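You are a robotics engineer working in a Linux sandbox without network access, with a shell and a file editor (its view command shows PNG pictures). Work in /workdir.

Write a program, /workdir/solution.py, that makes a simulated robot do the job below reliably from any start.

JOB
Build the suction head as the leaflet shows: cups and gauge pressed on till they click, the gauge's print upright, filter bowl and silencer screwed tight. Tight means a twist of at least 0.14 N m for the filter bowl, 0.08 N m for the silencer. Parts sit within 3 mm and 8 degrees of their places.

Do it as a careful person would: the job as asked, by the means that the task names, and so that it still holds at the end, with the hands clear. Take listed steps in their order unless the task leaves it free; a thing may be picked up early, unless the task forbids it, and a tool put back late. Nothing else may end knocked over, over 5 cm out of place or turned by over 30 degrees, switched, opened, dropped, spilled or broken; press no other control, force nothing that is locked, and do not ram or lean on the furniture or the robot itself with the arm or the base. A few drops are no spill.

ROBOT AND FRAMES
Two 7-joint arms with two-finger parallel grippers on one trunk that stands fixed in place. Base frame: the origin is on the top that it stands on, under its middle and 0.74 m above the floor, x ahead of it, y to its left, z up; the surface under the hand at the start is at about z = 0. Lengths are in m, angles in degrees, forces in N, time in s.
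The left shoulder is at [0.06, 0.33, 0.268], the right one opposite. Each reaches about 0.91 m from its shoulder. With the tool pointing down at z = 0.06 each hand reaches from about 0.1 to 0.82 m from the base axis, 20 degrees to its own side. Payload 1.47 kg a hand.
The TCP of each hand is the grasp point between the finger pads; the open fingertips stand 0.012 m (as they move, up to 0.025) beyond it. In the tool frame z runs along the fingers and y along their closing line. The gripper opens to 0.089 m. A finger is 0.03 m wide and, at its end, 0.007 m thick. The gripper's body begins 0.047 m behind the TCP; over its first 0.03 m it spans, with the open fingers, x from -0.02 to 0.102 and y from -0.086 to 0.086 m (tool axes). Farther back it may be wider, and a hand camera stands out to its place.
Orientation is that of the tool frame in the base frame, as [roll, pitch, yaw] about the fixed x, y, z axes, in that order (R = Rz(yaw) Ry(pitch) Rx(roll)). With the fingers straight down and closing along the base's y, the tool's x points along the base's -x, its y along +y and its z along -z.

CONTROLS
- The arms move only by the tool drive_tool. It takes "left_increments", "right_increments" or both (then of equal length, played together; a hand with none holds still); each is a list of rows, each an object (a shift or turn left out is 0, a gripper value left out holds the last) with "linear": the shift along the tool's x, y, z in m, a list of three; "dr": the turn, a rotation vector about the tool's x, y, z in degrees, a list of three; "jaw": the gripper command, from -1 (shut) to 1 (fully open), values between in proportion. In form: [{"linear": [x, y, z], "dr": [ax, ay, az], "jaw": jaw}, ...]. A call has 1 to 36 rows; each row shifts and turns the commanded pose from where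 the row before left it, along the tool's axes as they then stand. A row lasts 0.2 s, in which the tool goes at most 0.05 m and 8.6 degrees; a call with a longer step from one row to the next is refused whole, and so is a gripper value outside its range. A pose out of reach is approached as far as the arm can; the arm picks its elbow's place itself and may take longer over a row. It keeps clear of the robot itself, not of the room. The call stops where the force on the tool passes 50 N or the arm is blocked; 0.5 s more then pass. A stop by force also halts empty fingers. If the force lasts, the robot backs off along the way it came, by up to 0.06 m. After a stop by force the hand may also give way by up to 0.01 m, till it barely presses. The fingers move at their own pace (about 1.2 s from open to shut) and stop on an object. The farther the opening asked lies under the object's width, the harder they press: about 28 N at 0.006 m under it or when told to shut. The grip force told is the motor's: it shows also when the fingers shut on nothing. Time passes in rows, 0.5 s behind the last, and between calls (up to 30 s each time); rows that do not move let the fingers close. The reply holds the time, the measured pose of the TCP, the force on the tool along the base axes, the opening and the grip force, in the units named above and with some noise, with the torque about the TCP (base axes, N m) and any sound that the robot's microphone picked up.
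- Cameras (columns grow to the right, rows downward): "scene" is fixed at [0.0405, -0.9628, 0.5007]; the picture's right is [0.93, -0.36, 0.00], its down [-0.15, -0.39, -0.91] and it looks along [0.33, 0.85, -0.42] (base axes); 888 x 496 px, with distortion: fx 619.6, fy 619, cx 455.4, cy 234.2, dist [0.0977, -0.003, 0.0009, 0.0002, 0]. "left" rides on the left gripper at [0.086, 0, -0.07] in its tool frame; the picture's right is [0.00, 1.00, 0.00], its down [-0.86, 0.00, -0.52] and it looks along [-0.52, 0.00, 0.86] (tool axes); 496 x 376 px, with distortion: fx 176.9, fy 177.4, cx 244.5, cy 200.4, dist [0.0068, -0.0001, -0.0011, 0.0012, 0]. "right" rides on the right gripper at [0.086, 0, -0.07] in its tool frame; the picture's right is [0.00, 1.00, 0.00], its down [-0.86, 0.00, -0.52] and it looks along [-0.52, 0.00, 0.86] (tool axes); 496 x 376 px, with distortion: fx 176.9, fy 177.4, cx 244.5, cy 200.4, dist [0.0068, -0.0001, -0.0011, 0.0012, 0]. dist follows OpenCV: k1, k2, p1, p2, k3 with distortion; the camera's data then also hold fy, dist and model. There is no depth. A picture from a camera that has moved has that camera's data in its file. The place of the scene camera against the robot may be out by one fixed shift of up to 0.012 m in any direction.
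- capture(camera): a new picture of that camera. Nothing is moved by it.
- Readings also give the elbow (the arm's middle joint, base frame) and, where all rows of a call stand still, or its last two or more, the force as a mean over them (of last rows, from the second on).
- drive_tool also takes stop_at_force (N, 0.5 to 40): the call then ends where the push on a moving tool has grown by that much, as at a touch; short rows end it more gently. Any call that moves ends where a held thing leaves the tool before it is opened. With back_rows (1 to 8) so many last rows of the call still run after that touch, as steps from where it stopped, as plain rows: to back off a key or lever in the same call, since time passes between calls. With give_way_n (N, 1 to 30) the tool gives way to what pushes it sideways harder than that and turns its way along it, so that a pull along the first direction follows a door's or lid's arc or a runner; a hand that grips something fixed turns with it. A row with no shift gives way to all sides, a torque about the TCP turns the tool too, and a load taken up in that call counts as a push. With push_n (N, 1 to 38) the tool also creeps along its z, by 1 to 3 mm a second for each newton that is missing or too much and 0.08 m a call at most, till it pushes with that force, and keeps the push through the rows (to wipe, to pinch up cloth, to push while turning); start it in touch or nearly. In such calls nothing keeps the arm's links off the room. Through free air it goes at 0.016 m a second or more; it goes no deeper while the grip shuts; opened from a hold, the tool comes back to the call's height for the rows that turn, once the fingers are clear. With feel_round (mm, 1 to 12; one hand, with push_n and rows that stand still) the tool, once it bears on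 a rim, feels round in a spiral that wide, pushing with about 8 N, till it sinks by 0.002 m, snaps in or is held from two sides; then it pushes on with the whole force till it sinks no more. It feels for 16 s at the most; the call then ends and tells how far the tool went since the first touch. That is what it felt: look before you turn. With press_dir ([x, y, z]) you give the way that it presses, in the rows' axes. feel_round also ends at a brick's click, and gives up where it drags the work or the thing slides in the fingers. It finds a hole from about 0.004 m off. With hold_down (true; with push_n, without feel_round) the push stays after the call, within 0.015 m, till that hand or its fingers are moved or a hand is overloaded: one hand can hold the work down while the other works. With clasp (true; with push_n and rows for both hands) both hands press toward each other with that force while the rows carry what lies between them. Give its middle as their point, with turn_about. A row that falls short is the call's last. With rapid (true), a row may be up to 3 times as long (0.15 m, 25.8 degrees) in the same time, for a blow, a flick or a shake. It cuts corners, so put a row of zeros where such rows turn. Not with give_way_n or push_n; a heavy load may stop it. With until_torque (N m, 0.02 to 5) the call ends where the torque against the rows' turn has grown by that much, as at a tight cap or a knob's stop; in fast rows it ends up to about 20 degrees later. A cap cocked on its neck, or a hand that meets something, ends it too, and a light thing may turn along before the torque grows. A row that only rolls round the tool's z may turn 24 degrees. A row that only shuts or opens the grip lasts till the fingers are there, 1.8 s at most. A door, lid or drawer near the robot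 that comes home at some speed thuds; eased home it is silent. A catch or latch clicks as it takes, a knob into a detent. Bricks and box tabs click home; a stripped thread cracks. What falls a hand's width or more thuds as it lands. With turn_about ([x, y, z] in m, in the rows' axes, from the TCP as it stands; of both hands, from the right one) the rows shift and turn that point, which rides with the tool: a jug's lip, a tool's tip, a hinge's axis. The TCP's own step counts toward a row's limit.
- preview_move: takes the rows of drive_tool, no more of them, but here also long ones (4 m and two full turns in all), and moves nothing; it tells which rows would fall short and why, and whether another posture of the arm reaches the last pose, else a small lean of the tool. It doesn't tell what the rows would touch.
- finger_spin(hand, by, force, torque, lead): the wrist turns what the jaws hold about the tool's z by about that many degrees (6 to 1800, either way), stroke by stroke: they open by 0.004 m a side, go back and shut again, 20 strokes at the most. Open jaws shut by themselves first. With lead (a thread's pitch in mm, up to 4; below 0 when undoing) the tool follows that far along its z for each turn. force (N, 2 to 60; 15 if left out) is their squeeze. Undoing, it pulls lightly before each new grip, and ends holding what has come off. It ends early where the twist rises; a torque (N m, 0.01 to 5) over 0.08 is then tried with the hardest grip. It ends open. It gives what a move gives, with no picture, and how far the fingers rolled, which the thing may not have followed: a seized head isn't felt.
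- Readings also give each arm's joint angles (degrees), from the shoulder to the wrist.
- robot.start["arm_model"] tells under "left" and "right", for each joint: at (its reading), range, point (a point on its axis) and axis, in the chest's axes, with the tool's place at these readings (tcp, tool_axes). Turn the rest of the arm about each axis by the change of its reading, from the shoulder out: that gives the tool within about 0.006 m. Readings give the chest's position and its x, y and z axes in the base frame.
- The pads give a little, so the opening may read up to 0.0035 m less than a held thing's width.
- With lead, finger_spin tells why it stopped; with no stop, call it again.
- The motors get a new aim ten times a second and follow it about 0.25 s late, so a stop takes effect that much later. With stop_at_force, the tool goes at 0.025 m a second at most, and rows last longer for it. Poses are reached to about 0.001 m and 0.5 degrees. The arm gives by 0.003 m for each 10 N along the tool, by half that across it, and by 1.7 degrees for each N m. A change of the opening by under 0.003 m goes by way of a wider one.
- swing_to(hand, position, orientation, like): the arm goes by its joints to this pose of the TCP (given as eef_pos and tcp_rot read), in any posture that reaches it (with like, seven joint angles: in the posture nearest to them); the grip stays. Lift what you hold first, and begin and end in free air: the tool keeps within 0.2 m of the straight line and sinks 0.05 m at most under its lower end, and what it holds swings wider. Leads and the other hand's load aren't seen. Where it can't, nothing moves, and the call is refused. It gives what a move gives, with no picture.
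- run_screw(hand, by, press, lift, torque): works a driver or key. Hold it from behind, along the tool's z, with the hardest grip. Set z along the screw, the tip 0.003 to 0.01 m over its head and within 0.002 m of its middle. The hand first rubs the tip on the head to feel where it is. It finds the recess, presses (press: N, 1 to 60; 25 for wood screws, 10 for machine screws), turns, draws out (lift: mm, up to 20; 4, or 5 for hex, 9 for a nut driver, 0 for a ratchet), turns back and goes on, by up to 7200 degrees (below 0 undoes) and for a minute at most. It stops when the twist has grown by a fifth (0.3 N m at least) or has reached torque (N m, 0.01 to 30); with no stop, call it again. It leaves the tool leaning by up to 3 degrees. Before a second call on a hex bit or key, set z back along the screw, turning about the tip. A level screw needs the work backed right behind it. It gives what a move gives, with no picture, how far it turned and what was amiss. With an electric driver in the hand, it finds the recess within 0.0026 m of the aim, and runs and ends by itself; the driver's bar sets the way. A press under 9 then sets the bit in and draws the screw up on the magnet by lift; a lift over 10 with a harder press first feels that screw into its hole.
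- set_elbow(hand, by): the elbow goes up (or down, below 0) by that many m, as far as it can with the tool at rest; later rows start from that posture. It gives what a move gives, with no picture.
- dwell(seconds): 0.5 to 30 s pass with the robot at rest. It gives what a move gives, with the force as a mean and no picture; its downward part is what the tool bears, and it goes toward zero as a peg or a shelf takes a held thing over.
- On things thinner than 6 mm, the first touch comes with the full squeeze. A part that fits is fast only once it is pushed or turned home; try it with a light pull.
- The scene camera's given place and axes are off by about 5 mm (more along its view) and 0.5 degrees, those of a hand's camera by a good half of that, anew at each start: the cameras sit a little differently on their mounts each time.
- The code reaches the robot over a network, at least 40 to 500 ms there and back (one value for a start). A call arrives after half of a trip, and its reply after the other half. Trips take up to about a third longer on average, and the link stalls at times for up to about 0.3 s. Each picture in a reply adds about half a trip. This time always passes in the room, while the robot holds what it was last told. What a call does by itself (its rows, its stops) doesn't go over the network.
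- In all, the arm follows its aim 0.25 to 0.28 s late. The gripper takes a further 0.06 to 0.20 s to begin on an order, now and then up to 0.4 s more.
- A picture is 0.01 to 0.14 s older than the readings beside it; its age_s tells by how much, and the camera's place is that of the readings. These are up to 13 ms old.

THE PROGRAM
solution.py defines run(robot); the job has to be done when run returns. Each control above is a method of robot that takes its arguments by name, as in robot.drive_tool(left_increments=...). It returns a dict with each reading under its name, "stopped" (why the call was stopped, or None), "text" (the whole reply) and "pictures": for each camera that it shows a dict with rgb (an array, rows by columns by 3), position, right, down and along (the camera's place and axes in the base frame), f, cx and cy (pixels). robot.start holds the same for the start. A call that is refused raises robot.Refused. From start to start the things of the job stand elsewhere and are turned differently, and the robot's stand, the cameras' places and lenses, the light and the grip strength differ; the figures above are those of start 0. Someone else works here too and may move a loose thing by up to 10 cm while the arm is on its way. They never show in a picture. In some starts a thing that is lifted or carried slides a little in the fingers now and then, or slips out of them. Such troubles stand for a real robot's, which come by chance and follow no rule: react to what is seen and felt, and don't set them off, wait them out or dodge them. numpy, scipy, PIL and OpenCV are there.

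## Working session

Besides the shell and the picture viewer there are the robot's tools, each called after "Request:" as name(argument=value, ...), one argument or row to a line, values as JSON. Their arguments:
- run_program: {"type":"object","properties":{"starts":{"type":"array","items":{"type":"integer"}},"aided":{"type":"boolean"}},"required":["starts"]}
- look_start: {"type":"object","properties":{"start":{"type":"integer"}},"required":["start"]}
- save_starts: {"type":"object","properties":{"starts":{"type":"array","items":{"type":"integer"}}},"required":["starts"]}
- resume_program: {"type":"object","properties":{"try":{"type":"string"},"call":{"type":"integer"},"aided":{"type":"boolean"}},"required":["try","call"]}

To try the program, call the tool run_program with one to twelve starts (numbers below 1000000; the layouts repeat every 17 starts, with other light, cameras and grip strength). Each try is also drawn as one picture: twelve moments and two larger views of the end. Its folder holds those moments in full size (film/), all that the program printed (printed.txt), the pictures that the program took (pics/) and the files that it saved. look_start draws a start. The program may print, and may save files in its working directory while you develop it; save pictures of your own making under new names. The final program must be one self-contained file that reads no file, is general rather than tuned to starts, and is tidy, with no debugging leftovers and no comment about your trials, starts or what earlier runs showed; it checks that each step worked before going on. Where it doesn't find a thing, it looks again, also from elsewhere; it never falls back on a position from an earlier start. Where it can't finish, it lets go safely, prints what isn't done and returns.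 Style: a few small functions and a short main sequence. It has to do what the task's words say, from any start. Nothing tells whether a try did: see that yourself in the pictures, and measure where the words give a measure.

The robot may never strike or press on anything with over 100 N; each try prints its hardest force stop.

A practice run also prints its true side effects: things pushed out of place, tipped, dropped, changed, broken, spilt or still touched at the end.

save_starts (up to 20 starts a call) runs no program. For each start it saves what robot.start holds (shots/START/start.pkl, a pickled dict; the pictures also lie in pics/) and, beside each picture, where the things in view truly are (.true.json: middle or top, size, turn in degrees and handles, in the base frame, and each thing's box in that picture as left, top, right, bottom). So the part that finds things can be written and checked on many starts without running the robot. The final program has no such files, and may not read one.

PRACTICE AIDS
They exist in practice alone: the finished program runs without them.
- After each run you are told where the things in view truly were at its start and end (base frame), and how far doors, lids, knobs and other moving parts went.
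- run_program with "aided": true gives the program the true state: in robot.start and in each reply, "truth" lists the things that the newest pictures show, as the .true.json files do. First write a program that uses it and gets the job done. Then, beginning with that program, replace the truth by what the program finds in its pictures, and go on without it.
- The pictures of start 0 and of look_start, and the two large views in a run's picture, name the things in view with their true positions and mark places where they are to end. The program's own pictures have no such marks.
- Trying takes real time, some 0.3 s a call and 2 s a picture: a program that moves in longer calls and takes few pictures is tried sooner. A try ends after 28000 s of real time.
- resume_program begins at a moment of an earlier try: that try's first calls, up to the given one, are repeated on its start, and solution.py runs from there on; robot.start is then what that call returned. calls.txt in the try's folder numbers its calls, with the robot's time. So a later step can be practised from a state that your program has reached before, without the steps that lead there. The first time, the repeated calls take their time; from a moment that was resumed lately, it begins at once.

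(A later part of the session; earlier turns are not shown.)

```bash
cd /workdir; wc -l src/*.py; cat src/j_job.py
```

```text
   87 src/a_geometry.py
   91 src/b_camera.py
   73 src/c_outline.py
   36 src/d_plate.py
  177 src/e_arm.py
  136 src/g_parts.py
   71 src/h_table.py
  111 src/i_survey.py
  351 src/j_job.py
 1133 total
# ---------------------------------------------------------------- taking and setting down

PAD = np.array([0, 0, 0.012])                   # the middle of the finger pads in the tool frame
CLOSING = np.array([0, 1, 0])
TWISTS = np.arange(15, 346, 15)
LEANS = 27, 15, 0, -15, -30, -45, -63           # beyond these the camera or the wrist meets the table
NEAR, FAR = 0.17, 0.72                          # the wrist works between these distances from a shoulder


def opening(part, closing):
    return round(np.ptp(part.span(closing)) + 0.012, 3)


@lru_cache
def least_height(lean):
    """How far over a surface the hand must stay at this lean."""
    return 0.003 - tool_frame([0, 0, 0, 0, lean]).out(hand_points(0.02))[:, 2].min()


def pose_with(point, spot, yaw, lean, level=0.0):
    """The pose that brings a point of the tool frame to a spot, or as near as the surface at that level allows."""
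    x, y, z = spot - tool_frame([0, 0, 0, yaw, lean]).out(point)
    return np.array([x, y, max(z, level + least_height(round(lean))), yaw, lean])


def awkwardness(arm, table, pose, width, but=None):
    """A cost in seconds for a tight place, a strained arm or a pose like one tried before; infinite if it won't do."""
    wrist = backed(pose, 0.25)
    near, far = min(arm.distance(wrist), arm.other.distance(wrist)), arm.distance(wrist)
    if near < NEAR or far > FAR or (gap := table.clearance(hand_at(pose, width), but)) < 0.002:
        return np.inf
    wound = abs(arm.twist(pose) - 180)
    strain = ramp(near, NEAR + 0.04, NEAR) + ramp(far, FAR - 0.06, FAR) + 0.2 * ramp(wound, 135, 165)
    strain += 3 * ramp(pose[4], -30, -60) * ramp(wound, 45, 120)
    return max(6 - gap / 0.002, 0) ** 2 + 20 * strain + abs(pose[4]) / 10 + sum(likeness_of_poses(pose, old) for old in arm.tried)


def likeness_of_poses(poses, pose):
    return 15 * np.exp(-np.sum(((poses - pose) / [0.04, 0.04, 0.04, 30, 12]) ** 2, -1))


def approach(arm, table, poses, costs, goal, limit=1000):
    """Go to `goal(pose)` for the cheapest of these poses that is in reach, and return that pose."""
    poses = np.array(poses)
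    costs = costs + effort(arm, poses)
    for attempt in range(14):
        best = np.argmin(costs)
        if costs[best] > limit:
            break
        park(arm.other, table)
        if attempt in (4, 9):
            arm.back_out()
        if travel(arm, table, goal(poses[best]), poses[best], *way_up(poses[best])):
            arm.tried.append(poses[best])
            return poses[best]
        costs += likeness_of_poses(poses, poses[best])
        costs[best] = np.inf
    return None


def grasps(arm, part):
    """Poses that take the part from all sides, also a little off its middle; a lying one across or end to end."""
    bearing = arm.bearing(part.middle)
    twists = (heading(part.axis) - bearing + np.arange(0, 360, 90)) % 360 if part.lying else TWISTS
    for yaw, lean, offset in product(bearing + twists, LEANS, (0, -0.007, 0.007)):
        ahead, closing, _ = about_z(yaw).T
        pinch = part.frame.out(part.kind.pinch)
        pinch += offset * ahead + (part.middle - pinch) @ closing * closing
        if part.axis[2] < 0.9 or lean > -40:
            yield pose_with(PAD, pinch, yaw, lean, part.bottom)


def righting(held, lean):
    """The hand's lean and the part's tilt for setting it down: upright if that can be, else lying, else as it is."""
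    upright = heading(-held.axis[[2, 0]])
    for tilt in (0, 180, 90, -90) if held.kind.tube else (0, 90, -90):
        if abs(held.axis[1]) < 0.3 and min(LEANS) - 3 < wrap(upright - tilt) < max(LEANS) + 3:
            return wrap(upright - tilt), tilt % 180
    return lean, 180


def placing(held, spot, yaw, lean):
    """The pose that sets a held part down on a spot, and how far the part has yet to sink from there."""
    turned = Part(held.kind, tool_frame([0, 0, 0, yaw, lean]).carry(held.frame))
    pose = pose_with(held.middle, spot + UP * (turned.middle[2] - turned.bottom), yaw, lean)
    return pose, pose[2] + turned.bottom


def take(arm, table, part, grasp):
    """From just behind this grasp, look at the part once more and take it."""
    width = opening(part, tool_frame(grasp).axes[:, 1])
    arm.grip(width)
    view = arm.look()
    table.loose.remove(part)
    fresh = part.refit(view, (4, 2, 1.25))
    fresh.score += 0.6                          # it was expected here, and its foot may be hidden
    table.add(fresh)
    table.notice(view)
    note("close", part.kind.name, fresh.frame.origin * 1000, fresh.axis, "score", fresh.score, "shift", (fresh.middle - part.middle) * 1000)
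    fresh = next((other for other in table.loose if other.kind is part.kind and length(other.middle - part.middle) < 0.008), None)
    if fresh is None or abs(fresh.axis[2] - part.axis[2]) > 0.1 or fresh.axis @ part.axis < 0.97:
        raise Trouble("the part isn't as it was seen before")
    grasp = grasp + [*(fresh.middle - part.middle), wrap(heading(fresh.axis) - heading(part.axis)) * part.lying, 0]
    if table.clearance(hand_at(grasp, width), fresh) < 0.001:
        raise Trouble("there is no room for the fingers")
    table.loose.remove(fresh)
    arm.settle(backed(grasp, 0.035), 0.0012)
    arm.move(grasp, stop_at_force=8)
    if length(arm.pose()[:3] - grasp[:3]) > 0.004:
        raise Trouble("the fingers met something")
    arm.grip(0)
    note("grasp", arm.side, grasp, "off", (arm.pose() - grasp)[:3] * 1000, "width", arm.read("width") * 1000, width * 1000 - 12)
    if not 0.016 < arm.read("width") < width - 0.007:
        arm.grip(width)
        raise Trouble("the fingers didn't get the part")
    hold = arm.frame().regard(fresh.frame)
    hold.origin[1] -= arm.frame().into(fresh.middle)[1]
    arm.held = Part(part.kind, hold)


def let_go(arm, width):
    arm.grip(width)
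    arm.withdraw()


def set_aside(arm, table):
    """Set the held part down on a free spot where both hands can take it, or where this one can right it."""
    def cost(pose):
        part = Part(held.kind, tool_frame(pose).carry(held.frame))
        yaw = arm.bearing(pose) + 90 + (heading(part.axis) - arm.bearing(pose) - 90) % 180
        next_grasps = [pose_with(PAD, part.middle, yaw, lean) for lean in (min(LEANS), max(LEANS)) if tilt]
        return awkwardness(arm, table, pose, width) + sum(min(awkwardness(arm, table, grasp, width), 40) for grasp in next_grasps)

    held, spots, width = arm.held, table_spots(table), opening(arm.held, CLOSING)
    lean, tilt = righting(held, arm.pose()[4])
    costs = length(spots[:, :2] - arm.pose()[:2]) + 20 * np.maximum(0.08 - table.gaps(spots, table.loose), 0)
    costs += sum(10 * np.maximum(abs(hand.distance(spots) - 0.44) - 0.17, 0) for hand in (arm, arm.other)[:1 if tilt else 2])
    choices = list(product(np.argsort(costs)[:120:4], TWISTS[1::2]))
    poses = [placing(held, spots[k], arm.bearing(spots[k]) + twist, lean)[0] for k, twist in choices]
    costs = [20 * costs[k] + cost(pose) for (k, _), pose in zip(choices, poses)]
    if approach(arm, table, poses, costs, lambda pose: pose + [0, 0, 0.02, 0, 0]) is None:
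        raise Trouble("there is no place to set the part down")
    arm.lower(0.022, 3)
    part = Part(held.kind, arm.frame().carry(held.frame))
    note("aside", arm.pose(), "tilt", tilt, "bottom", part.bottom * 1000)
    let_go(arm, width)
    if tilt == 0:
        table.add(Part(held.kind, on_table(*part.middle[:2], heading(part.frame.axes[:, 0])), 1.25))
    table.notice(arm.look())


# ---------------------------------------------------------------- mounting

class Step:
    """A part's place: on which stud, how high its foot rests and must be to clear the stud (mm), and how it is fixed."""

    def __init__(self, kind, stud, rest, clear, clicks=False, torque=0.0, pitch=0.0):
        self.kind, self.clicks, self.torque, self.pitch = kind, clicks, torque, pitch
        self.seat, self.stroke = np.array([*STUDS[stud][0], rest]) * MM, (clear - rest) * MM
        self.rim = max(0.0055, 0.3 * self.stroke * kind.tube)     # higher than this, it isn't over the stud


STEPS = [*[Step(SHORT_SLEEVE, stud, 34.5, 68) for stud in (2, 3)],
         *[Step(LONG_SLEEVE, stud, 34.5, 82) for stud in (0, 1, 4, 5)],
         *[Step(SMALL_CUP, stud, 58, 68, clicks=True) for stud in (2, 3)],
         *[Step(LARGE_CUP, stud, 72, 82, clicks=True) for stud in (0, 1, 4, 5)],
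         Step(ELEMENT, 8, 44.5, 54),
         Step(BOWL, 8, 35, 78, torque=0.14, pitch=2),
         Step(SILENCER, 7, 34.5, 45, torque=0.08, pitch=1.5),
         Step(GAUGE, 6, 34.5, 46, clicks=True)]


def homes(arm, table, step, held):
    """The poses that put a held part in its place, the gauge with its print upright; none if it is held askew."""
    seat, twists = table.plate.out(step.seat), TWISTS
    if held.axis[2] > -np.cos(np.radians(6)):
        return []
    if step.kind is GAUGE:
        twists = [(heading(table.plate.axes[:, 0]) - heading(about_y(180) @ held.frame.axes[:, 0]) - arm.bearing(seat)) % 360]
    return [pose_with(held.frame.origin, seat, arm.bearing(seat) + twist, 0) for twist in twists]


def fetch(arms, table, step):
    """Take a part for this step, if possible so that the hand can mount it, or else so that it can right it."""
    @lru_cache
    def mounting(arm, *home):
        return awkwardness(arm, table, np.array(home), width)

    def cost(arm, grasp):
        held = Part(part.kind, tool_frame(grasp).regard(part.frame))
        lean, tilt = righting(held, grasp[4])
        aside = 30 + tilt / 2 + placing(held, np.zeros(3), 0, lean)[1] / MM
        onward = min([aside] + [mounting(arm, *home.round(3)) for home in homes(arm, table, step, held)])
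        return onward + awkwardness(arm, table, grasp, opening(held, CLOSING), part) + abs(held.middle[0]) / 0.002 * (not part.lying)

    part = find(arms, table, step.kind)
    width = round(2 * part.kind.radius + 0.012, 3)
    choices = [(arm, poses := list(grasps(arm, part)), np.array([cost(arm, pose) for pose in poses])) for arm in arms]
    for arm, poses, costs in sorted(choices, key=lambda choice: choice[2].min() + 10 * choice[0].parked):
        note("plan", arm.side, part.middle * 1000, part.axis, np.round(costs.min(), 1), "of", [np.round(c[2].min(), 1) for c in choices])
        if (grasp := approach(arm, table, poses, costs, lambda pose: backed(pose, BACK))) is not None:
            take(arm, table, part, grasp)
            return arm
    table.loose.remove(part)
    raise Trouble("no hand can get at the part")


def home_cost(arm, table, home):
    return awkwardness(arm, table, home, opening(arm.held, CLOSING))


def bring(arm, table, step):
    """Carry the held part to just over its stud."""
    poses = homes(arm, table, step, arm.held)
    costs = [home_cost(arm, table, pose) for pose in poses]
    home = approach(arm, table, poses, costs, lambda pose: backed(pose, step.stroke + 0.015), 60) if poses else None
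    if home is None:
        raise Trouble("the part can't be mounted as it is held")
    arm.settle(backed(home, step.stroke + 0.003), 0.0006)


def turn_print_upright(arm, table, seat, height):
    """Read the print of the gauge that is held this high over its seat, and turn the hand until it is upright."""
    for _ in range(4):
        error = dial_yaw(arm.look(), Frame(seat + UP * height, table.plate.axes))
        note("dial", error)
        if abs(error) < 2:
            return
        yaw, lean = arm.pose()[3:]
        home = pose_with(arm.held.frame.origin, seat, yaw - error, lean)
        if abs(error) > 20 or home_cost(arm, table, home) == np.inf:
            break
        arm.settle(np.array([*home[:2], arm.pose()[2], *home[3:]]), 0.0008)
    raise Trouble("the gauge has turned in the fingers")


def is_fast(arm):
    """Whether the held part resists a light pull."""
    push = max(arm.read("contact_force")[2], 0)
    return bool(arm.lower(-0.005 - 0.0003 * push, 4 + push))


def insert(arm, step):
    """Lower the held part over its stud until it bears, feeling round if it lands on the rim."""
    def height():
        return arm.frame().out(arm.held.frame.origin)[2] - step.seat[2]

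    def on_rim():
        note("at", height() * 1000, arm.heard, arm.read("contact_force"))
        return height() > step.rim and "snap" not in arm.heard

    arm.heard = ""
    arm.lower(height() + 0.004, 5)
    if on_rim():
        arm.push(4)
    if on_rim():
        arm.push(8, feel_round=3)
    if on_rim() and not is_fast(arm):
        raise Trouble("the part doesn't go over its stud")


def press_home(arm):
    """Press until the part clicks; if no click is heard, try it with a light pull."""
    if "snap" not in arm.heard:
        arm.push(13)
    if not arm.heard.endswith("snap") and not is_fast(arm):
        raise Trouble("the part doesn't click home")


def screw_tight(arm, step, seated):
    """Turn the part about its own axis until it is well over tight; if it is so too soon or never, undo it."""
    arm.push(6)
    arm.grip(opening(seated, CLOSING))
    here, rolled = arm.pose(), 0
    arm.settle(np.array([*seated.middle[:2], *here[2:4], 0]), 0.0008)
    for by, margin in (1080, 2.5), (360, 2.5), (360, 1.7):
        reply = arm.spin(by=by, torque=margin * step.torque, lead=step.pitch)
        rolled += reply["fingers rolled"]
        note("spun", rolled, reply["stopped"], reply.get("heard"), (arm.pose() - here)[:3] * 1000)
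        if "rose to the torque" in reply["text"]:
            if rolled / 360 * step.pitch > 3:
                return
            break
    arm.spin(by=-1440, lead=-step.pitch)
    arm.held = Part(step.kind, tool_frame(here).regard(seated.frame))
    raise Trouble("the thread doesn't take")


def is_over(arm, part):
    return length(arm.pose()[:2] - part.middle[:2]) < 0.01


def fix(arm, table, step, seated):
    """Mount the held part; one that was taken on its stud may be fast there already."""
    if not (is_over(arm, seated) and is_fast(arm)):
        bring(arm, table, step)
        if step.kind is GAUGE:
            turn_print_upright(arm, table, seated.frame.origin, step.stroke + 0.003)
        insert(arm, step)
        if step.clicks:
            press_home(arm)
    if step.kind is GAUGE:
        turn_print_upright(arm, table, seated.frame.origin, 0)
    if step.torque:
        screw_tight(arm, step, seated)
    let_go(arm, opening(seated, CLOSING))


def mount(arms, table, step):
    """Do one step; after a mishap the part is set aside or looked for, and the step is begun again."""
    seated = Part(step.kind, Frame(table.plate.out(step.seat), table.plate.axes), 1.25)
    table.upset, arms[0].tried, arms[1].tried = None, [], []
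    for _ in range(16):
        try:
            for arm in arms:
                if arm.held:
                    set_aside(arm, table)
            fix(fetch(arms, table, step), table, step, seated)
            break
        except Trouble as trouble:
            note("TROUBLE", trouble)
            table.upset, reason = step.kind, trouble
            if any(is_over(arm, seated) and not arm.held for arm in arms):
                table.add(seated)
    else:
        raise Lost(reason)
    table.mounted.append(seated)
    table.wanted.remove(step.kind)


def clear_hands(arms, table):
    for arm in arms:
        with suppress(Trouble):
            if arm.held:
                set_aside(arm, table)
            park(arm, table)


def run(robot):
    arms = left, right = Arm(robot, "left"), Arm(robot, "right")
    left.other, right.other, table = right, left, None
    try:
        table = survey(arms)
        for step in STEPS:
            note("STEP", step.kind.name, step.seat * 1000)
            mount(arms, table, step)
        print("The suction head is built.")
    except Lost as reason:
        print(f"Stopped: {reason}. Not mounted:", ", ".join(kind.name for kind in table.wanted) if table else "all parts")
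    if table:
        clear_hands(arms, table)
```

```bash
cd /workdir; cat src/h_table.py src/i_survey.py
```

```text
# ---------------------------------------------------------------- what is known of the table

def box_gap(points, half_x, half_y, top):
    x, y, z = np.moveaxis(points, -1, 0)
    return np.max([abs(x) - half_x, abs(y) - half_y, 2 * (z - top)], 0)


def post_gap(points, posts):
    """Gaps to the nearest of some upright cylinders, each given as x, y, radius and top."""
    x, y, z = np.moveaxis(points[..., None], -2, 0)
    return np.maximum(np.hypot(x - posts[:, 0], y - posts[:, 1]) - posts[:, 2], 2 * (z - posts[:, 3])).min(-1)


class Table:
    def __init__(self, plate, leaflet, arms):
        self.plate, self.leaflet, self.loose, self.mounted = plate, leaflet, [], []
        self.robot_posts = [[*arm.shoulder, 0.064, 0.3] for arm in arms] + [[0, 0, 0.05, 0.5]]
        self.wanted = [step.kind for step in STEPS]
        self.upset = None                       # the kind of which a part may have fallen

    def gaps(self, points, parts):
        """Gaps to the plate with its feet and studs, the leaflet, the wall behind that, the robot and these parts."""
        on_plate, (u, v, z) = self.plate.into(points), np.moveaxis(self.leaflet.into(points), -1, 0)
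        feet = box_gap(abs(on_plate) - [0.1, 0, 0], 0.013, PLATE[1] + 0.026, 0.014)
        leaflet = np.max([abs(u) - LEAFLET_HALF_WIDTH, z * np.cos(LEAFLET_SLOPE) - v * np.sin(LEAFLET_SLOPE), z - 0.27], 0)
        studs = [[*self.plate.out(np.append(spot, 0) * MM)[:2], *np.max(profile, 0) * MM] for spot, profile in STUDS]
        posts = [[*(part.middle + part.axis * part.kind.height * along)[:2], part.kind.radius, part.top]
                 for part in parts for along in ((-0.3, 0, 0.3) if part.lying else (0,))]
        return np.min([box_gap(on_plate, *PLATE), feet, leaflet, LEAFLET_DEPTH - v,
                       post_gap(points, np.array(studs + posts + self.robot_posts))], 0)

    def clearance(self, points, but=None):
        return self.gaps(points, [part for part in self.mounted + self.loose if part is not but]).min()

    def may_show(self, view, part):
        """Whether there is room for this part, and the picture would show it."""
        supported = part.bottom < 0.01 or box_gap(self.plate.into(part.middle), *PLATE[:2], 1) < 0
        room = self.gaps(part.middle * [1, 1, 0] + UP * (part.bottom + 0.008), self.mounted) > 0.004
        return (supported and room and well_seen(view, part.middle)
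                and self.gaps(np.linspace(part.middle + UP * 0.008, view.eye, 60), self.mounted).min() > 0)

    def standing_parts(self, view, kind):
        (rim, _), (hole, _) = kind.profile[-2:]
        for top in blobs(view, kind.paints[-1, 1:], kind.height, rim - MM, kind.radius, hole):
            if self.may_show(view, part := Part(kind, on_table(*top[:2]))):
                yield part.refit(view)

    def fallen_parts(self, view, kind):
        """At each patch of this kind's paints, the resting pose that fits best."""
        paints = np.vstack([kind.paints[:, 1], kind.paints.mean(1)])
        turns = [(yaw, tilt) for tilt in [0, *kind.tilts] for yaw in range(0, 360, 30 if tilt % 180 else 360)]
        for spot in blobs(view, paints, kind.radius, kind.radius, np.hypot(kind.radius, kind.height / 2)):
            guesses = [resting(kind, view.eye, spot, level, *turned) for level in (0, PLATE[2]) for turned in turns]
            guesses = [part for part in guesses if self.may_show(view, part) and paint_match(view, kind, part.frame) > 0.3]
            for part in sorted([part.refit(view, (8, 4, 2)) for part in guesses], key=lambda part: part.score)[-2:]:
                yield part.refit(view)

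    def add(self, part):
        """List a part as loose, unless something that fits better was seen in its place."""
        rivals = [other for other in self.loose if other.overlaps(part)]
        if part.score > 1 and all(part.score > other.score for other in rivals):
            self.loose = [other for other in self.loose if other not in rivals] + [part]

    def notice(self, view):
        """Bring the list of loose parts up to date with a picture."""
        self.loose = [part for part in self.loose if not part.is_gone(view)]
        seen = [part for kind in set(self.wanted) for part in self.standing_parts(view, kind)]
        for part in sorted([*seen, *self.fallen_parts(view, self.upset)] if self.upset else seen, key=lambda part: part.score):
            self.add(part)


# ---------------------------------------------------------------- looking round

def effort(arm, poses):
    """Roughly the seconds that it takes the arm to get to these poses."""
    here = arm.pose()
    return np.maximum(length(poses[:, :2] - here[:2]) / 0.2, abs(arm.twist(poses) - arm.twist(here)) / 35)


def in_sight(poses, spots):
    """For each pose of the hand, which spots of the table its camera sees well."""
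    away = spots[None, :, :2] - poses[:, None, :2]
    ahead = ring(1, 0, np.radians(poses[:, 3]))[:, None, :2]
    along, aside = (away * ahead).sum(2) + 0.086, (away * ahead[..., ::-1] * [-1, 1]).sum(2)
    height = poses[:, 2:3] + 0.03
    return (along > -0.22 * height) & (along < 0.78 * height) & (abs(aside) < 0.85 * height)


def table_spots(table):
    """Spots all over the table around the plate."""
    spots = table.plate.out(grid(np.arange(-0.5, 0.51, 0.025), np.arange(-0.3, 0.27, 0.025), [0]).reshape(-1, 3))
    u, v, _ = table.leaflet.into(spots).T
    return spots[((abs(u) > LEAFLET_HALF_WIDTH) | (v < 0)) & (spots[:, 0] > -0.02)]


def sweep(arm, table, height, twists):
    """Yield pictures until all of the table on this arm's side has been in view."""
    poses = grid(np.arange(0.24, 0.66, 0.08), np.arange(-120, 121, 12), twists).reshape(-1, 3)
    places = ring(poses[:, 0], height, np.radians(poses[:, 1])) + [*arm.shoulder, 0]
    poses = np.column_stack([places, poses[:, 1] + poses[:, 2], np.zeros(len(poses))])
    poses, spots = poses[(poses[:, 0] > 0.1) & (length(poses[:, :2]) > 0.2)], table_spots(table)
    sight = in_sight(poses, spots[arm.distance(spots) <= arm.other.distance(spots)])
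    park(arm.other, table)
    for _ in range(40):
        best = np.argmax(sight.sum(1) / (8 + effort(arm, poses)))
        if sight[best].sum() <= sight.shape[1] // 100:
            return
        if table.clearance(hand_at(poses[best])) > 0.03 and travel(arm, table, poses[best]):
            sight[:, sight[best].copy()] = False
            yield arm.look()
        sight[(length(poses[:, :2] - poses[best, :2]) < 0.06) & (abs(wrap(poses[:, 3] - poses[best, 3])) < 30)] = False


def look_at_plate(arm, table):
    """Pictures of the plate from three places, with the camera turned another way at each."""
    twists = (35, 125, 215) if arm.twist(arm.pose()) < 180 else (325, 235, 145)
    park(arm.other, table)
    for u, twist in zip(np.sign(arm.shoulder[1]) * np.array([0.06, 0, -0.06]), twists):
        away = table.plate.out(np.array([u, 0, 0]))[:2] - arm.shoulder
        spot = arm.shoulder + unit(away) * np.clip(length(away), 0.24, 0.64)
        if travel(arm, table, np.array([*spot, CARRY, arm.bearing(spot) + twist, 0])):
            yield arm.look()


def find_plate_and_leaflet(arms):
    """Their rough places, from where the hands stand or else from higher up."""
    views = [arm.look() for arm in arms]
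    for twist in (150, 210, 90, 270):
        plate_score, *plate = best_match(views, PLATE[2], plate_template, range(0, 360, 3))
        leaflet_score, *leaflet = best_match(views, 0, leaflet_template, range(plate[2] - 12, plate[2] + 13, 2))
        note("match", plate_score, leaflet_score)
        if plate_score > 1.4 and leaflet_score > 1:
            return on_table(*plate), on_table(*leaflet)
        for arm in arms:
            start, goal = arm.pose(), np.array([0.36, 0.6 * arm.shoulder[1], 0.38, twist, 0])
            arm.move(*np.linspace([*start[:2], goal[2], start[3], 0], goal, 8))
        views = [arm.look() for arm in arms]
    raise Lost("the plate and the leaflet aren't to be seen")


def survey(arms):
    """Find the plate, the leaflet and the loose parts, and calibrate the hand cameras."""
    table, views = Table(*find_plate_and_leaflet(arms), arms), []
    for arm in arms:
        views += look_at_plate(arm, table)
        views += sweep(arm, table, 0.23, range(30, 331, 60))
    table.plate = calibrate(arms, views, table.plate)
    for view in views:
        table.notice(view)
    return table


def search(arms, table):
    """Yield pictures of the table, each round from elsewhere, and with each picture whether a round is over."""
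    arms = sorted(arms, key=lambda arm: arm.parked)
    if not arms[0].parked:
        arms[0].withdraw()
        yield arms[0].look(), False
    for again, (height, twists) in enumerate([(0.2, (60, 180, 300)), (0.26, (120, 240)), (0.18, (90, 150, 210, 270))]):
        for arm in sorted(arms, key=lambda arm: arm.parked):
            for view in sweep(arm, table, height, twists):
                yield view, again


def find(arms, table, kind):
    """The loose part of this kind to take next. If some are missing, they may have fallen and are looked for."""
    def known(score):
        return [part for part in table.loose if part.kind is kind and part.score > score]

    if len(known(1.2)) < table.wanted.count(kind):
        table.upset = kind
        for view, again in search(arms, table):
            table.notice(view)
            note("search", [(p.middle * 1000, p.axis[2], p.score) for p in known(0)])
            if len(known(1.2)) >= table.wanted.count(kind) or again and known(1):
                break
    if not known(1):
        raise Lost(f"no {kind.name} is to be seen")
    working = min(arms, key=lambda arm: arm.parked)
    return max(known(1), key=lambda part: min(part.score, 1.3) + 0.1 * (part.bottom > 0.01) - 0.1 * working.distance(part.middle))
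```

```bash
cd /workdir; cat src/a_geometry.py src/b_camera.py src/c_outline.py src/d_plate.py
```

```text
from contextlib import suppress
from functools import lru_cache
from itertools import product

import cv2
import numpy as np
from scipy.optimize import least_squares
from scipy.spatial.transform import Rotation

MM = 0.001
UP = np.array([0.0, 0.0, 1.0])
PLATE = np.array([146.5, 56.6, 34.5]) * MM      # half length, half width, height
LEAFLET_HALF_WIDTH, LEAFLET_SLOPE, LEAFLET_DEPTH = 0.21, np.radians(55), 0.2


class Trouble(Exception):
    """A step that didn't work and may be tried again."""


class Lost(Exception):
    """The job can't be taken further."""


# ---------------------------------------------------------------- geometry

def turn(vector):
    return Rotation.from_rotvec(vector).as_matrix()


def about_z(degrees):
    return turn([0, 0, np.radians(degrees)])


def about_y(degrees):
    return turn([0, np.radians(degrees), 0])


def length(v):
    return np.linalg.norm(v, axis=-1)


def unit(v):
    return v / np.maximum(length(v), 1e-12)[..., None]


def wrap(degrees):
    return (degrees + 180) % 360 - 180


def ramp(x, low, high):
    return np.clip((x - low) / (high - low), 0, 1)


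def grid(*ranges):
    return np.stack(np.meshgrid(*ranges, indexing="ij"), -1)


class Frame:
    def __init__(self, origin, axes=np.eye(3)):
        self.origin, self.axes = np.array(origin, float), axes

    def out(self, points):
        return points @ self.axes.T + self.origin

    def into(self, points):
        return (points - self.origin) @ self.axes

    def carry(self, frame):
        return Frame(self.out(frame.origin), self.axes @ frame.axes)

    def regard(self, frame):
        return Frame(self.into(frame.origin), self.axes.T @ frame.axes)


def on_table(x, y, yaw=0.0):
    return Frame([x, y, 0], about_z(yaw))


def tool_frame(pose):
    """A hand's pose is x, y, z, yaw and lean; with no lean the fingers point straight down."""
    return Frame(pose[:3], about_z(pose[3]) @ about_y(180 - pose[4]))


def heading(direction):
    return np.degrees(np.arctan2(direction[..., 1], direction[..., 0]))


# ---------------------------------------------------------------- pictures

FINGER_ROW = 226                                # below this row the fingers may hide things


class View:
    """A hand camera's picture. `error` is the camera's shift and turn on its mount."""

    def __init__(self, picture, error):
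        self.rgb, self.error = picture["rgb"].astype(np.float32), error
        self.focal, self.centre = np.array([picture["f"], picture["fy"]]), np.array([picture["cx"], picture["cy"]])
        self.dist = picture["dist"]
        axes = np.column_stack([picture["right"], picture["down"], picture["along"]])
        self.given = Frame(picture["position"], Rotation.from_matrix(axes).as_matrix())
        self.tint = tint_against_wood(self.rgb)

    @property
    def eye(self):
        return self.given.out(self.error[:3])

    def project(self, points):
        seen = (points - self.eye) @ (self.given.axes @ turn(self.error[3:]))
        x, y = np.moveaxis(np.clip(seen[..., :2] / np.maximum(seen[..., 2:], 1e-4), -3, 3), -1, 0)
        k1, k2, p1, p2, k3 = self.dist
        r2 = x * x + y * y
        radial = 1 + r2 * (k1 + r2 * (k2 + r2 * k3))
        bent = [x * radial + 2 * p1 * x * y + p2 * (r2 + 2 * x * x), y * radial + 2 * p2 * x * y + p1 * (r2 + 2 * y * y)]
        return np.stack(bent, -1) * self.focal + self.centre


def tint_against_wood(rgb):
    """Per pixel: log red/green, log green/blue and log brightness, less those of the table's wood nearby."""
    log = np.log(cv2.GaussianBlur(rgb, (0, 0), 0.5) + 8)
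    tint = np.dstack([log[..., 0] - log[..., 1], log[..., 1] - log[..., 2], log.mean(2)])
    lit = tint[:FINGER_ROW:2, ::2].reshape(-1, 3)
    lit = lit[lit[:, 2] >= np.percentile(lit[:, 2], 15)]
    warmth = lit[:, 0] + lit[:, 1]
    tint -= np.median(lit[abs(warmth - np.percentile(warmth, 85)) < 0.08], 0)
    wood = woodiness(tint)
    tint[..., 2] -= cv2.blur(wood * tint[..., 2], (61, 61)) / (cv2.blur(wood, (61, 61)) + 0.02)
    return tint


def woodiness(tint):
    return ramp(length(tint[..., :2]), 0.14, 0.07) * ramp(tint[..., 2], -0.9, -0.6)


def sample(image, pixels, smooth=cv2.INTER_LINEAR):
    """The image's values at these pixels; zero outside it."""
    rows = pixels.astype(np.float32).reshape(-1, pixels.shape[-2], 2)
    return cv2.remap(image, rows, None, smooth).reshape(pixels.shape[:-1] + image.shape[2:])


def greyness(tint):
    return ramp(-tint[..., 0] - tint[..., 1], 0.12, 0.26)


def best_match(views, level, template, yaws):
    """Score, x, y and yaw of the best place for a template of (grey, dark) weights at this height."""
    step = 0.004
    spots = grid(np.arange(0, 0.9, step), np.arange(-0.7, 0.7, step), [level])[:, :, 0]
    looks = [np.dstack([2 * greyness(v.tint) - 1, ramp(-v.tint[..., 2], 0.3, 0.7), np.ones_like(v.tint[..., 0])]) for v in views]
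    seen = sum(sample(look[:FINGER_ROW], view.project(spots)) for look, view in zip(looks, views))
    seen = seen / np.maximum(seen[..., 2:], 1)
    around, best = grid(*[np.arange(-62, 63) * step] * 2), (-np.inf,)
    for yaw in yaws:
        weights = template(*np.moveaxis(around @ about_z(yaw)[:2, :2], -1, 0))
        score = sum(cv2.filter2D(seen[..., k], -1, w, borderType=cv2.BORDER_CONSTANT) for k, w in enumerate(weights))
        at = np.unravel_index(score.argmax(), score.shape)
        best = max(best, (score[at], *spots[at][:2], yaw))
    return best


def share(mask):
    return mask / mask.sum()


def plate_template(u, v):
    outside = np.maximum(abs(u) - PLATE[0], abs(v) - PLATE[1])
    boss = np.hypot(u - 0.082, v - 0.028) < 0.016
    return share(outside < 0) - share(abs(outside - 0.014) < 0.01), 0.5 * share(boss)


def leaflet_template(u, v):
    """The leaflet's foot edge and its two corners; the frame's origin is the middle of that edge."""
    beside, behind = abs(u) - LEAFLET_HALF_WIDTH, abs(v - 0.012) < 0.012
    edge = share(behind & (beside < 0)) - share((abs(v + 0.012) < 0.012) & (beside < 0))
    corners = share(behind & (abs(beside + 0.015) < 0.015)) - share(behind & (abs(beside - 0.015) < 0.015))
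    return [0.75 * edge + 0.25 * corners]


# ---------------------------------------------------------------- fitting outlines to pictures

def hidden(profile, points, eye):
    """Which points a solid of revolution hides from the eye; all in the solid's frame."""
    ray = points[:, None] + unit(eye - points)[:, None] * np.arange(0.0005, 0.06, 0.001)[:, None]
    radius = np.interp(ray[..., 2], profile[:, 1], profile[:, 0], 0, 0)
    return (length(ray[..., :2]) < radius - 5e-5).any(1)


def ring(radius, height, angles):
    return np.stack(np.broadcast_arrays(radius * np.cos(angles), radius * np.sin(angles), height), -1)


def line(a, b, count):
    return a + (b - a) * np.arange(0.5, count)[:, None] / count, np.tile(unit(b - a), (count, 1))


def outline(profile, eye):
    """Points and tangents of the rims and flanks that the eye sees of a solid of revolution."""
    angles = np.arange(24) * np.pi / 12
    pieces = [(ring(r, z, angles), ring(1, 0, angles + np.pi / 2)) for r, z in profile]
    for (r0, z0), (r1, z1) in zip(profile, profile[1:]):
        graze = (r0 + (r1 - r0) * (eye[2] - z0) / max(z1 - z0, 1e-6)) / length(eye[:2])
        if z1 - z0 > 0.003 and abs(graze) < 1:
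            for angle in np.arctan2(eye[1], eye[0]) + np.arccos(graze) * np.array([-1, 1]):
                pieces.append(line(ring(r0, z0, angle), ring(r1, z1, angle), int((z1 - z0) / 0.003) + 1))
    points, tangents = map(np.vstack, zip(*pieces))
    seen = ~hidden(profile, points, eye)
    return points[seen], tangents[seen]


def nearest_edges(view, points, tangents, reach):
    """For each outline point: the edge within `reach` pixels across it, that direction, and the edge's weight."""
    pixels = view.project(points)
    across = unit(view.project(points + tangents * 1e-4) - pixels)[:, ::-1] * [1, -1]
    steps = np.arange(-reach - 1, reach + 1.01, 0.25)
    strip = sample(view.rgb, pixels[:, None] + across[:, None] * steps[:, None], cv2.INTER_CUBIC)
    slope = cv2.GaussianBlur(length(strip[:, 4:] - strip[:, :-4]), (5, 1), 1)
    before, peak, after, steps = slope[:, :-2], slope[:, 1:-1], slope[:, 2:], steps[3:-3]
    worth = peak * (peak >= np.maximum(before, after)) * np.exp(-0.5 * (steps / reach) ** 2)
    best = np.arange(len(pixels)), worth.argmax(1)
    shift = steps[best[1]] + 0.125 * (before - after)[best] / np.minimum((before - 2 * peak + after)[best], -1e-6)
    inside = ((pixels > 4) & (pixels < np.array(view.rgb.shape[1::-1]) - 5)).all(1)
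    weight = ramp(peak[best] / np.sqrt(abs(strip).mean((1, 2)) + 10), 0.4, 1.8) * inside * (worth[best] > 0)
    return pixels + across * np.clip(shift, -reach, reach)[:, None], across, weight


def fit_outline(views, shape, place, values, reaches, slack=np.inf):
    """Adjust `values` until the outline `shape(eye)`, put in the frame `place(values)`, lies on the pictures' edges.

    `slack` tells how far each value may be expected to stray. Also returns the share of the outline that is found.
    """
    first = values = np.array(values, float)
    for reach in reaches:
        frame, matches = place(values), []
        for view in views:
            points, tangents = shape(frame.into(view.eye))
            matches.append((view, points, *nearest_edges(view, frame.out(points), tangents @ frame.axes.T, reach)))

        def gaps(trial):
            moved = place(trial)
            return np.concatenate([((view.project(moved.out(points)) - edges) * across).sum(1)
                                   for view, points, edges, across, _ in matches])

        weights = np.concatenate([match[-1] for match in matches])
        values = least_squares(lambda trial: np.append(gaps(trial) * weights, (trial - first) / slack), values,
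                               loss="cauchy", f_scale=reach / 4, x_scale="jac", max_nfev=5).x
    edges = np.vstack([match[2] for match in matches])
    sides = (heading(edges - (edges.min(0) + edges.max(0)) / 2) // 45 % 8).astype(int)
    found = np.bincount(sides, np.sqrt(weights) * np.exp(-gaps(values) ** 2), 8) / np.maximum(np.bincount(sides, None, 8), 1)
    return values, np.mean(np.sqrt(found)) ** 2


def stem(top):
    return [(5.8, 34.5), (5.8, top - 10), (3.6, top - 10), (3.6, top)]


STUDS = [((u, v), stem(81 if u != -55 else 67)) for u in (-122, -55, 12) for v in (35, -35)] + [
    ((70, -35), [(4.8, 34.5), (4.8, 44.7)]), ((128, -32), [(4.6, 34.5), (4.6, 43.8)]),
    ((82, 28), [(16.8, 34.5), (16.8, 43), (5, 43), (5, 53)])]


def plate_outline(eye):
    corners = PLATE * [[1, 1, 1], [-1, 1, 1], [-1, -1, 1], [1, -1, 1]]
    pieces = [line(a, b, 40) for a, b in zip(corners, np.roll(corners, 1, 0))]
    for spot, profile in STUDS:
        foot = np.append(spot, 0) * MM
        points, tangents = outline(np.array(profile) * MM, eye - foot)
        pieces.append((points + foot, tangents))
    return map(np.vstack, zip(*pieces))


def calibrate(arms, views, guess):
    """Fit the plate's place and the mounting of both hand cameras to pictures of the bare plate."""
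    def place(values):
        for arm, error in zip(arms, values[3:].reshape(2, 6)):
            arm.camera_error[:] = error
        return on_table(*values[:3])

    slack = [0.1, 0.1, 30] + 2 * ([0.004] * 3 + [0.01] * 3)
    values = [*guess.origin[:2], heading(guess.axes[:, 0]), *np.zeros(12)]
    values, _ = fit_outline(views, plate_outline, place, values, (8, 6, 4, 3, 2, 1.5, 1.25), slack)
    found = max(fit_outline([view], plate_outline, place, values, [1.25], 1e-9)[1] for view in views)
    note("calibrated", values[:3], values[3:] * 1000, found)
    if found < 0.25:
        raise Lost("the plate doesn't look as it should")
    return place(values)
```

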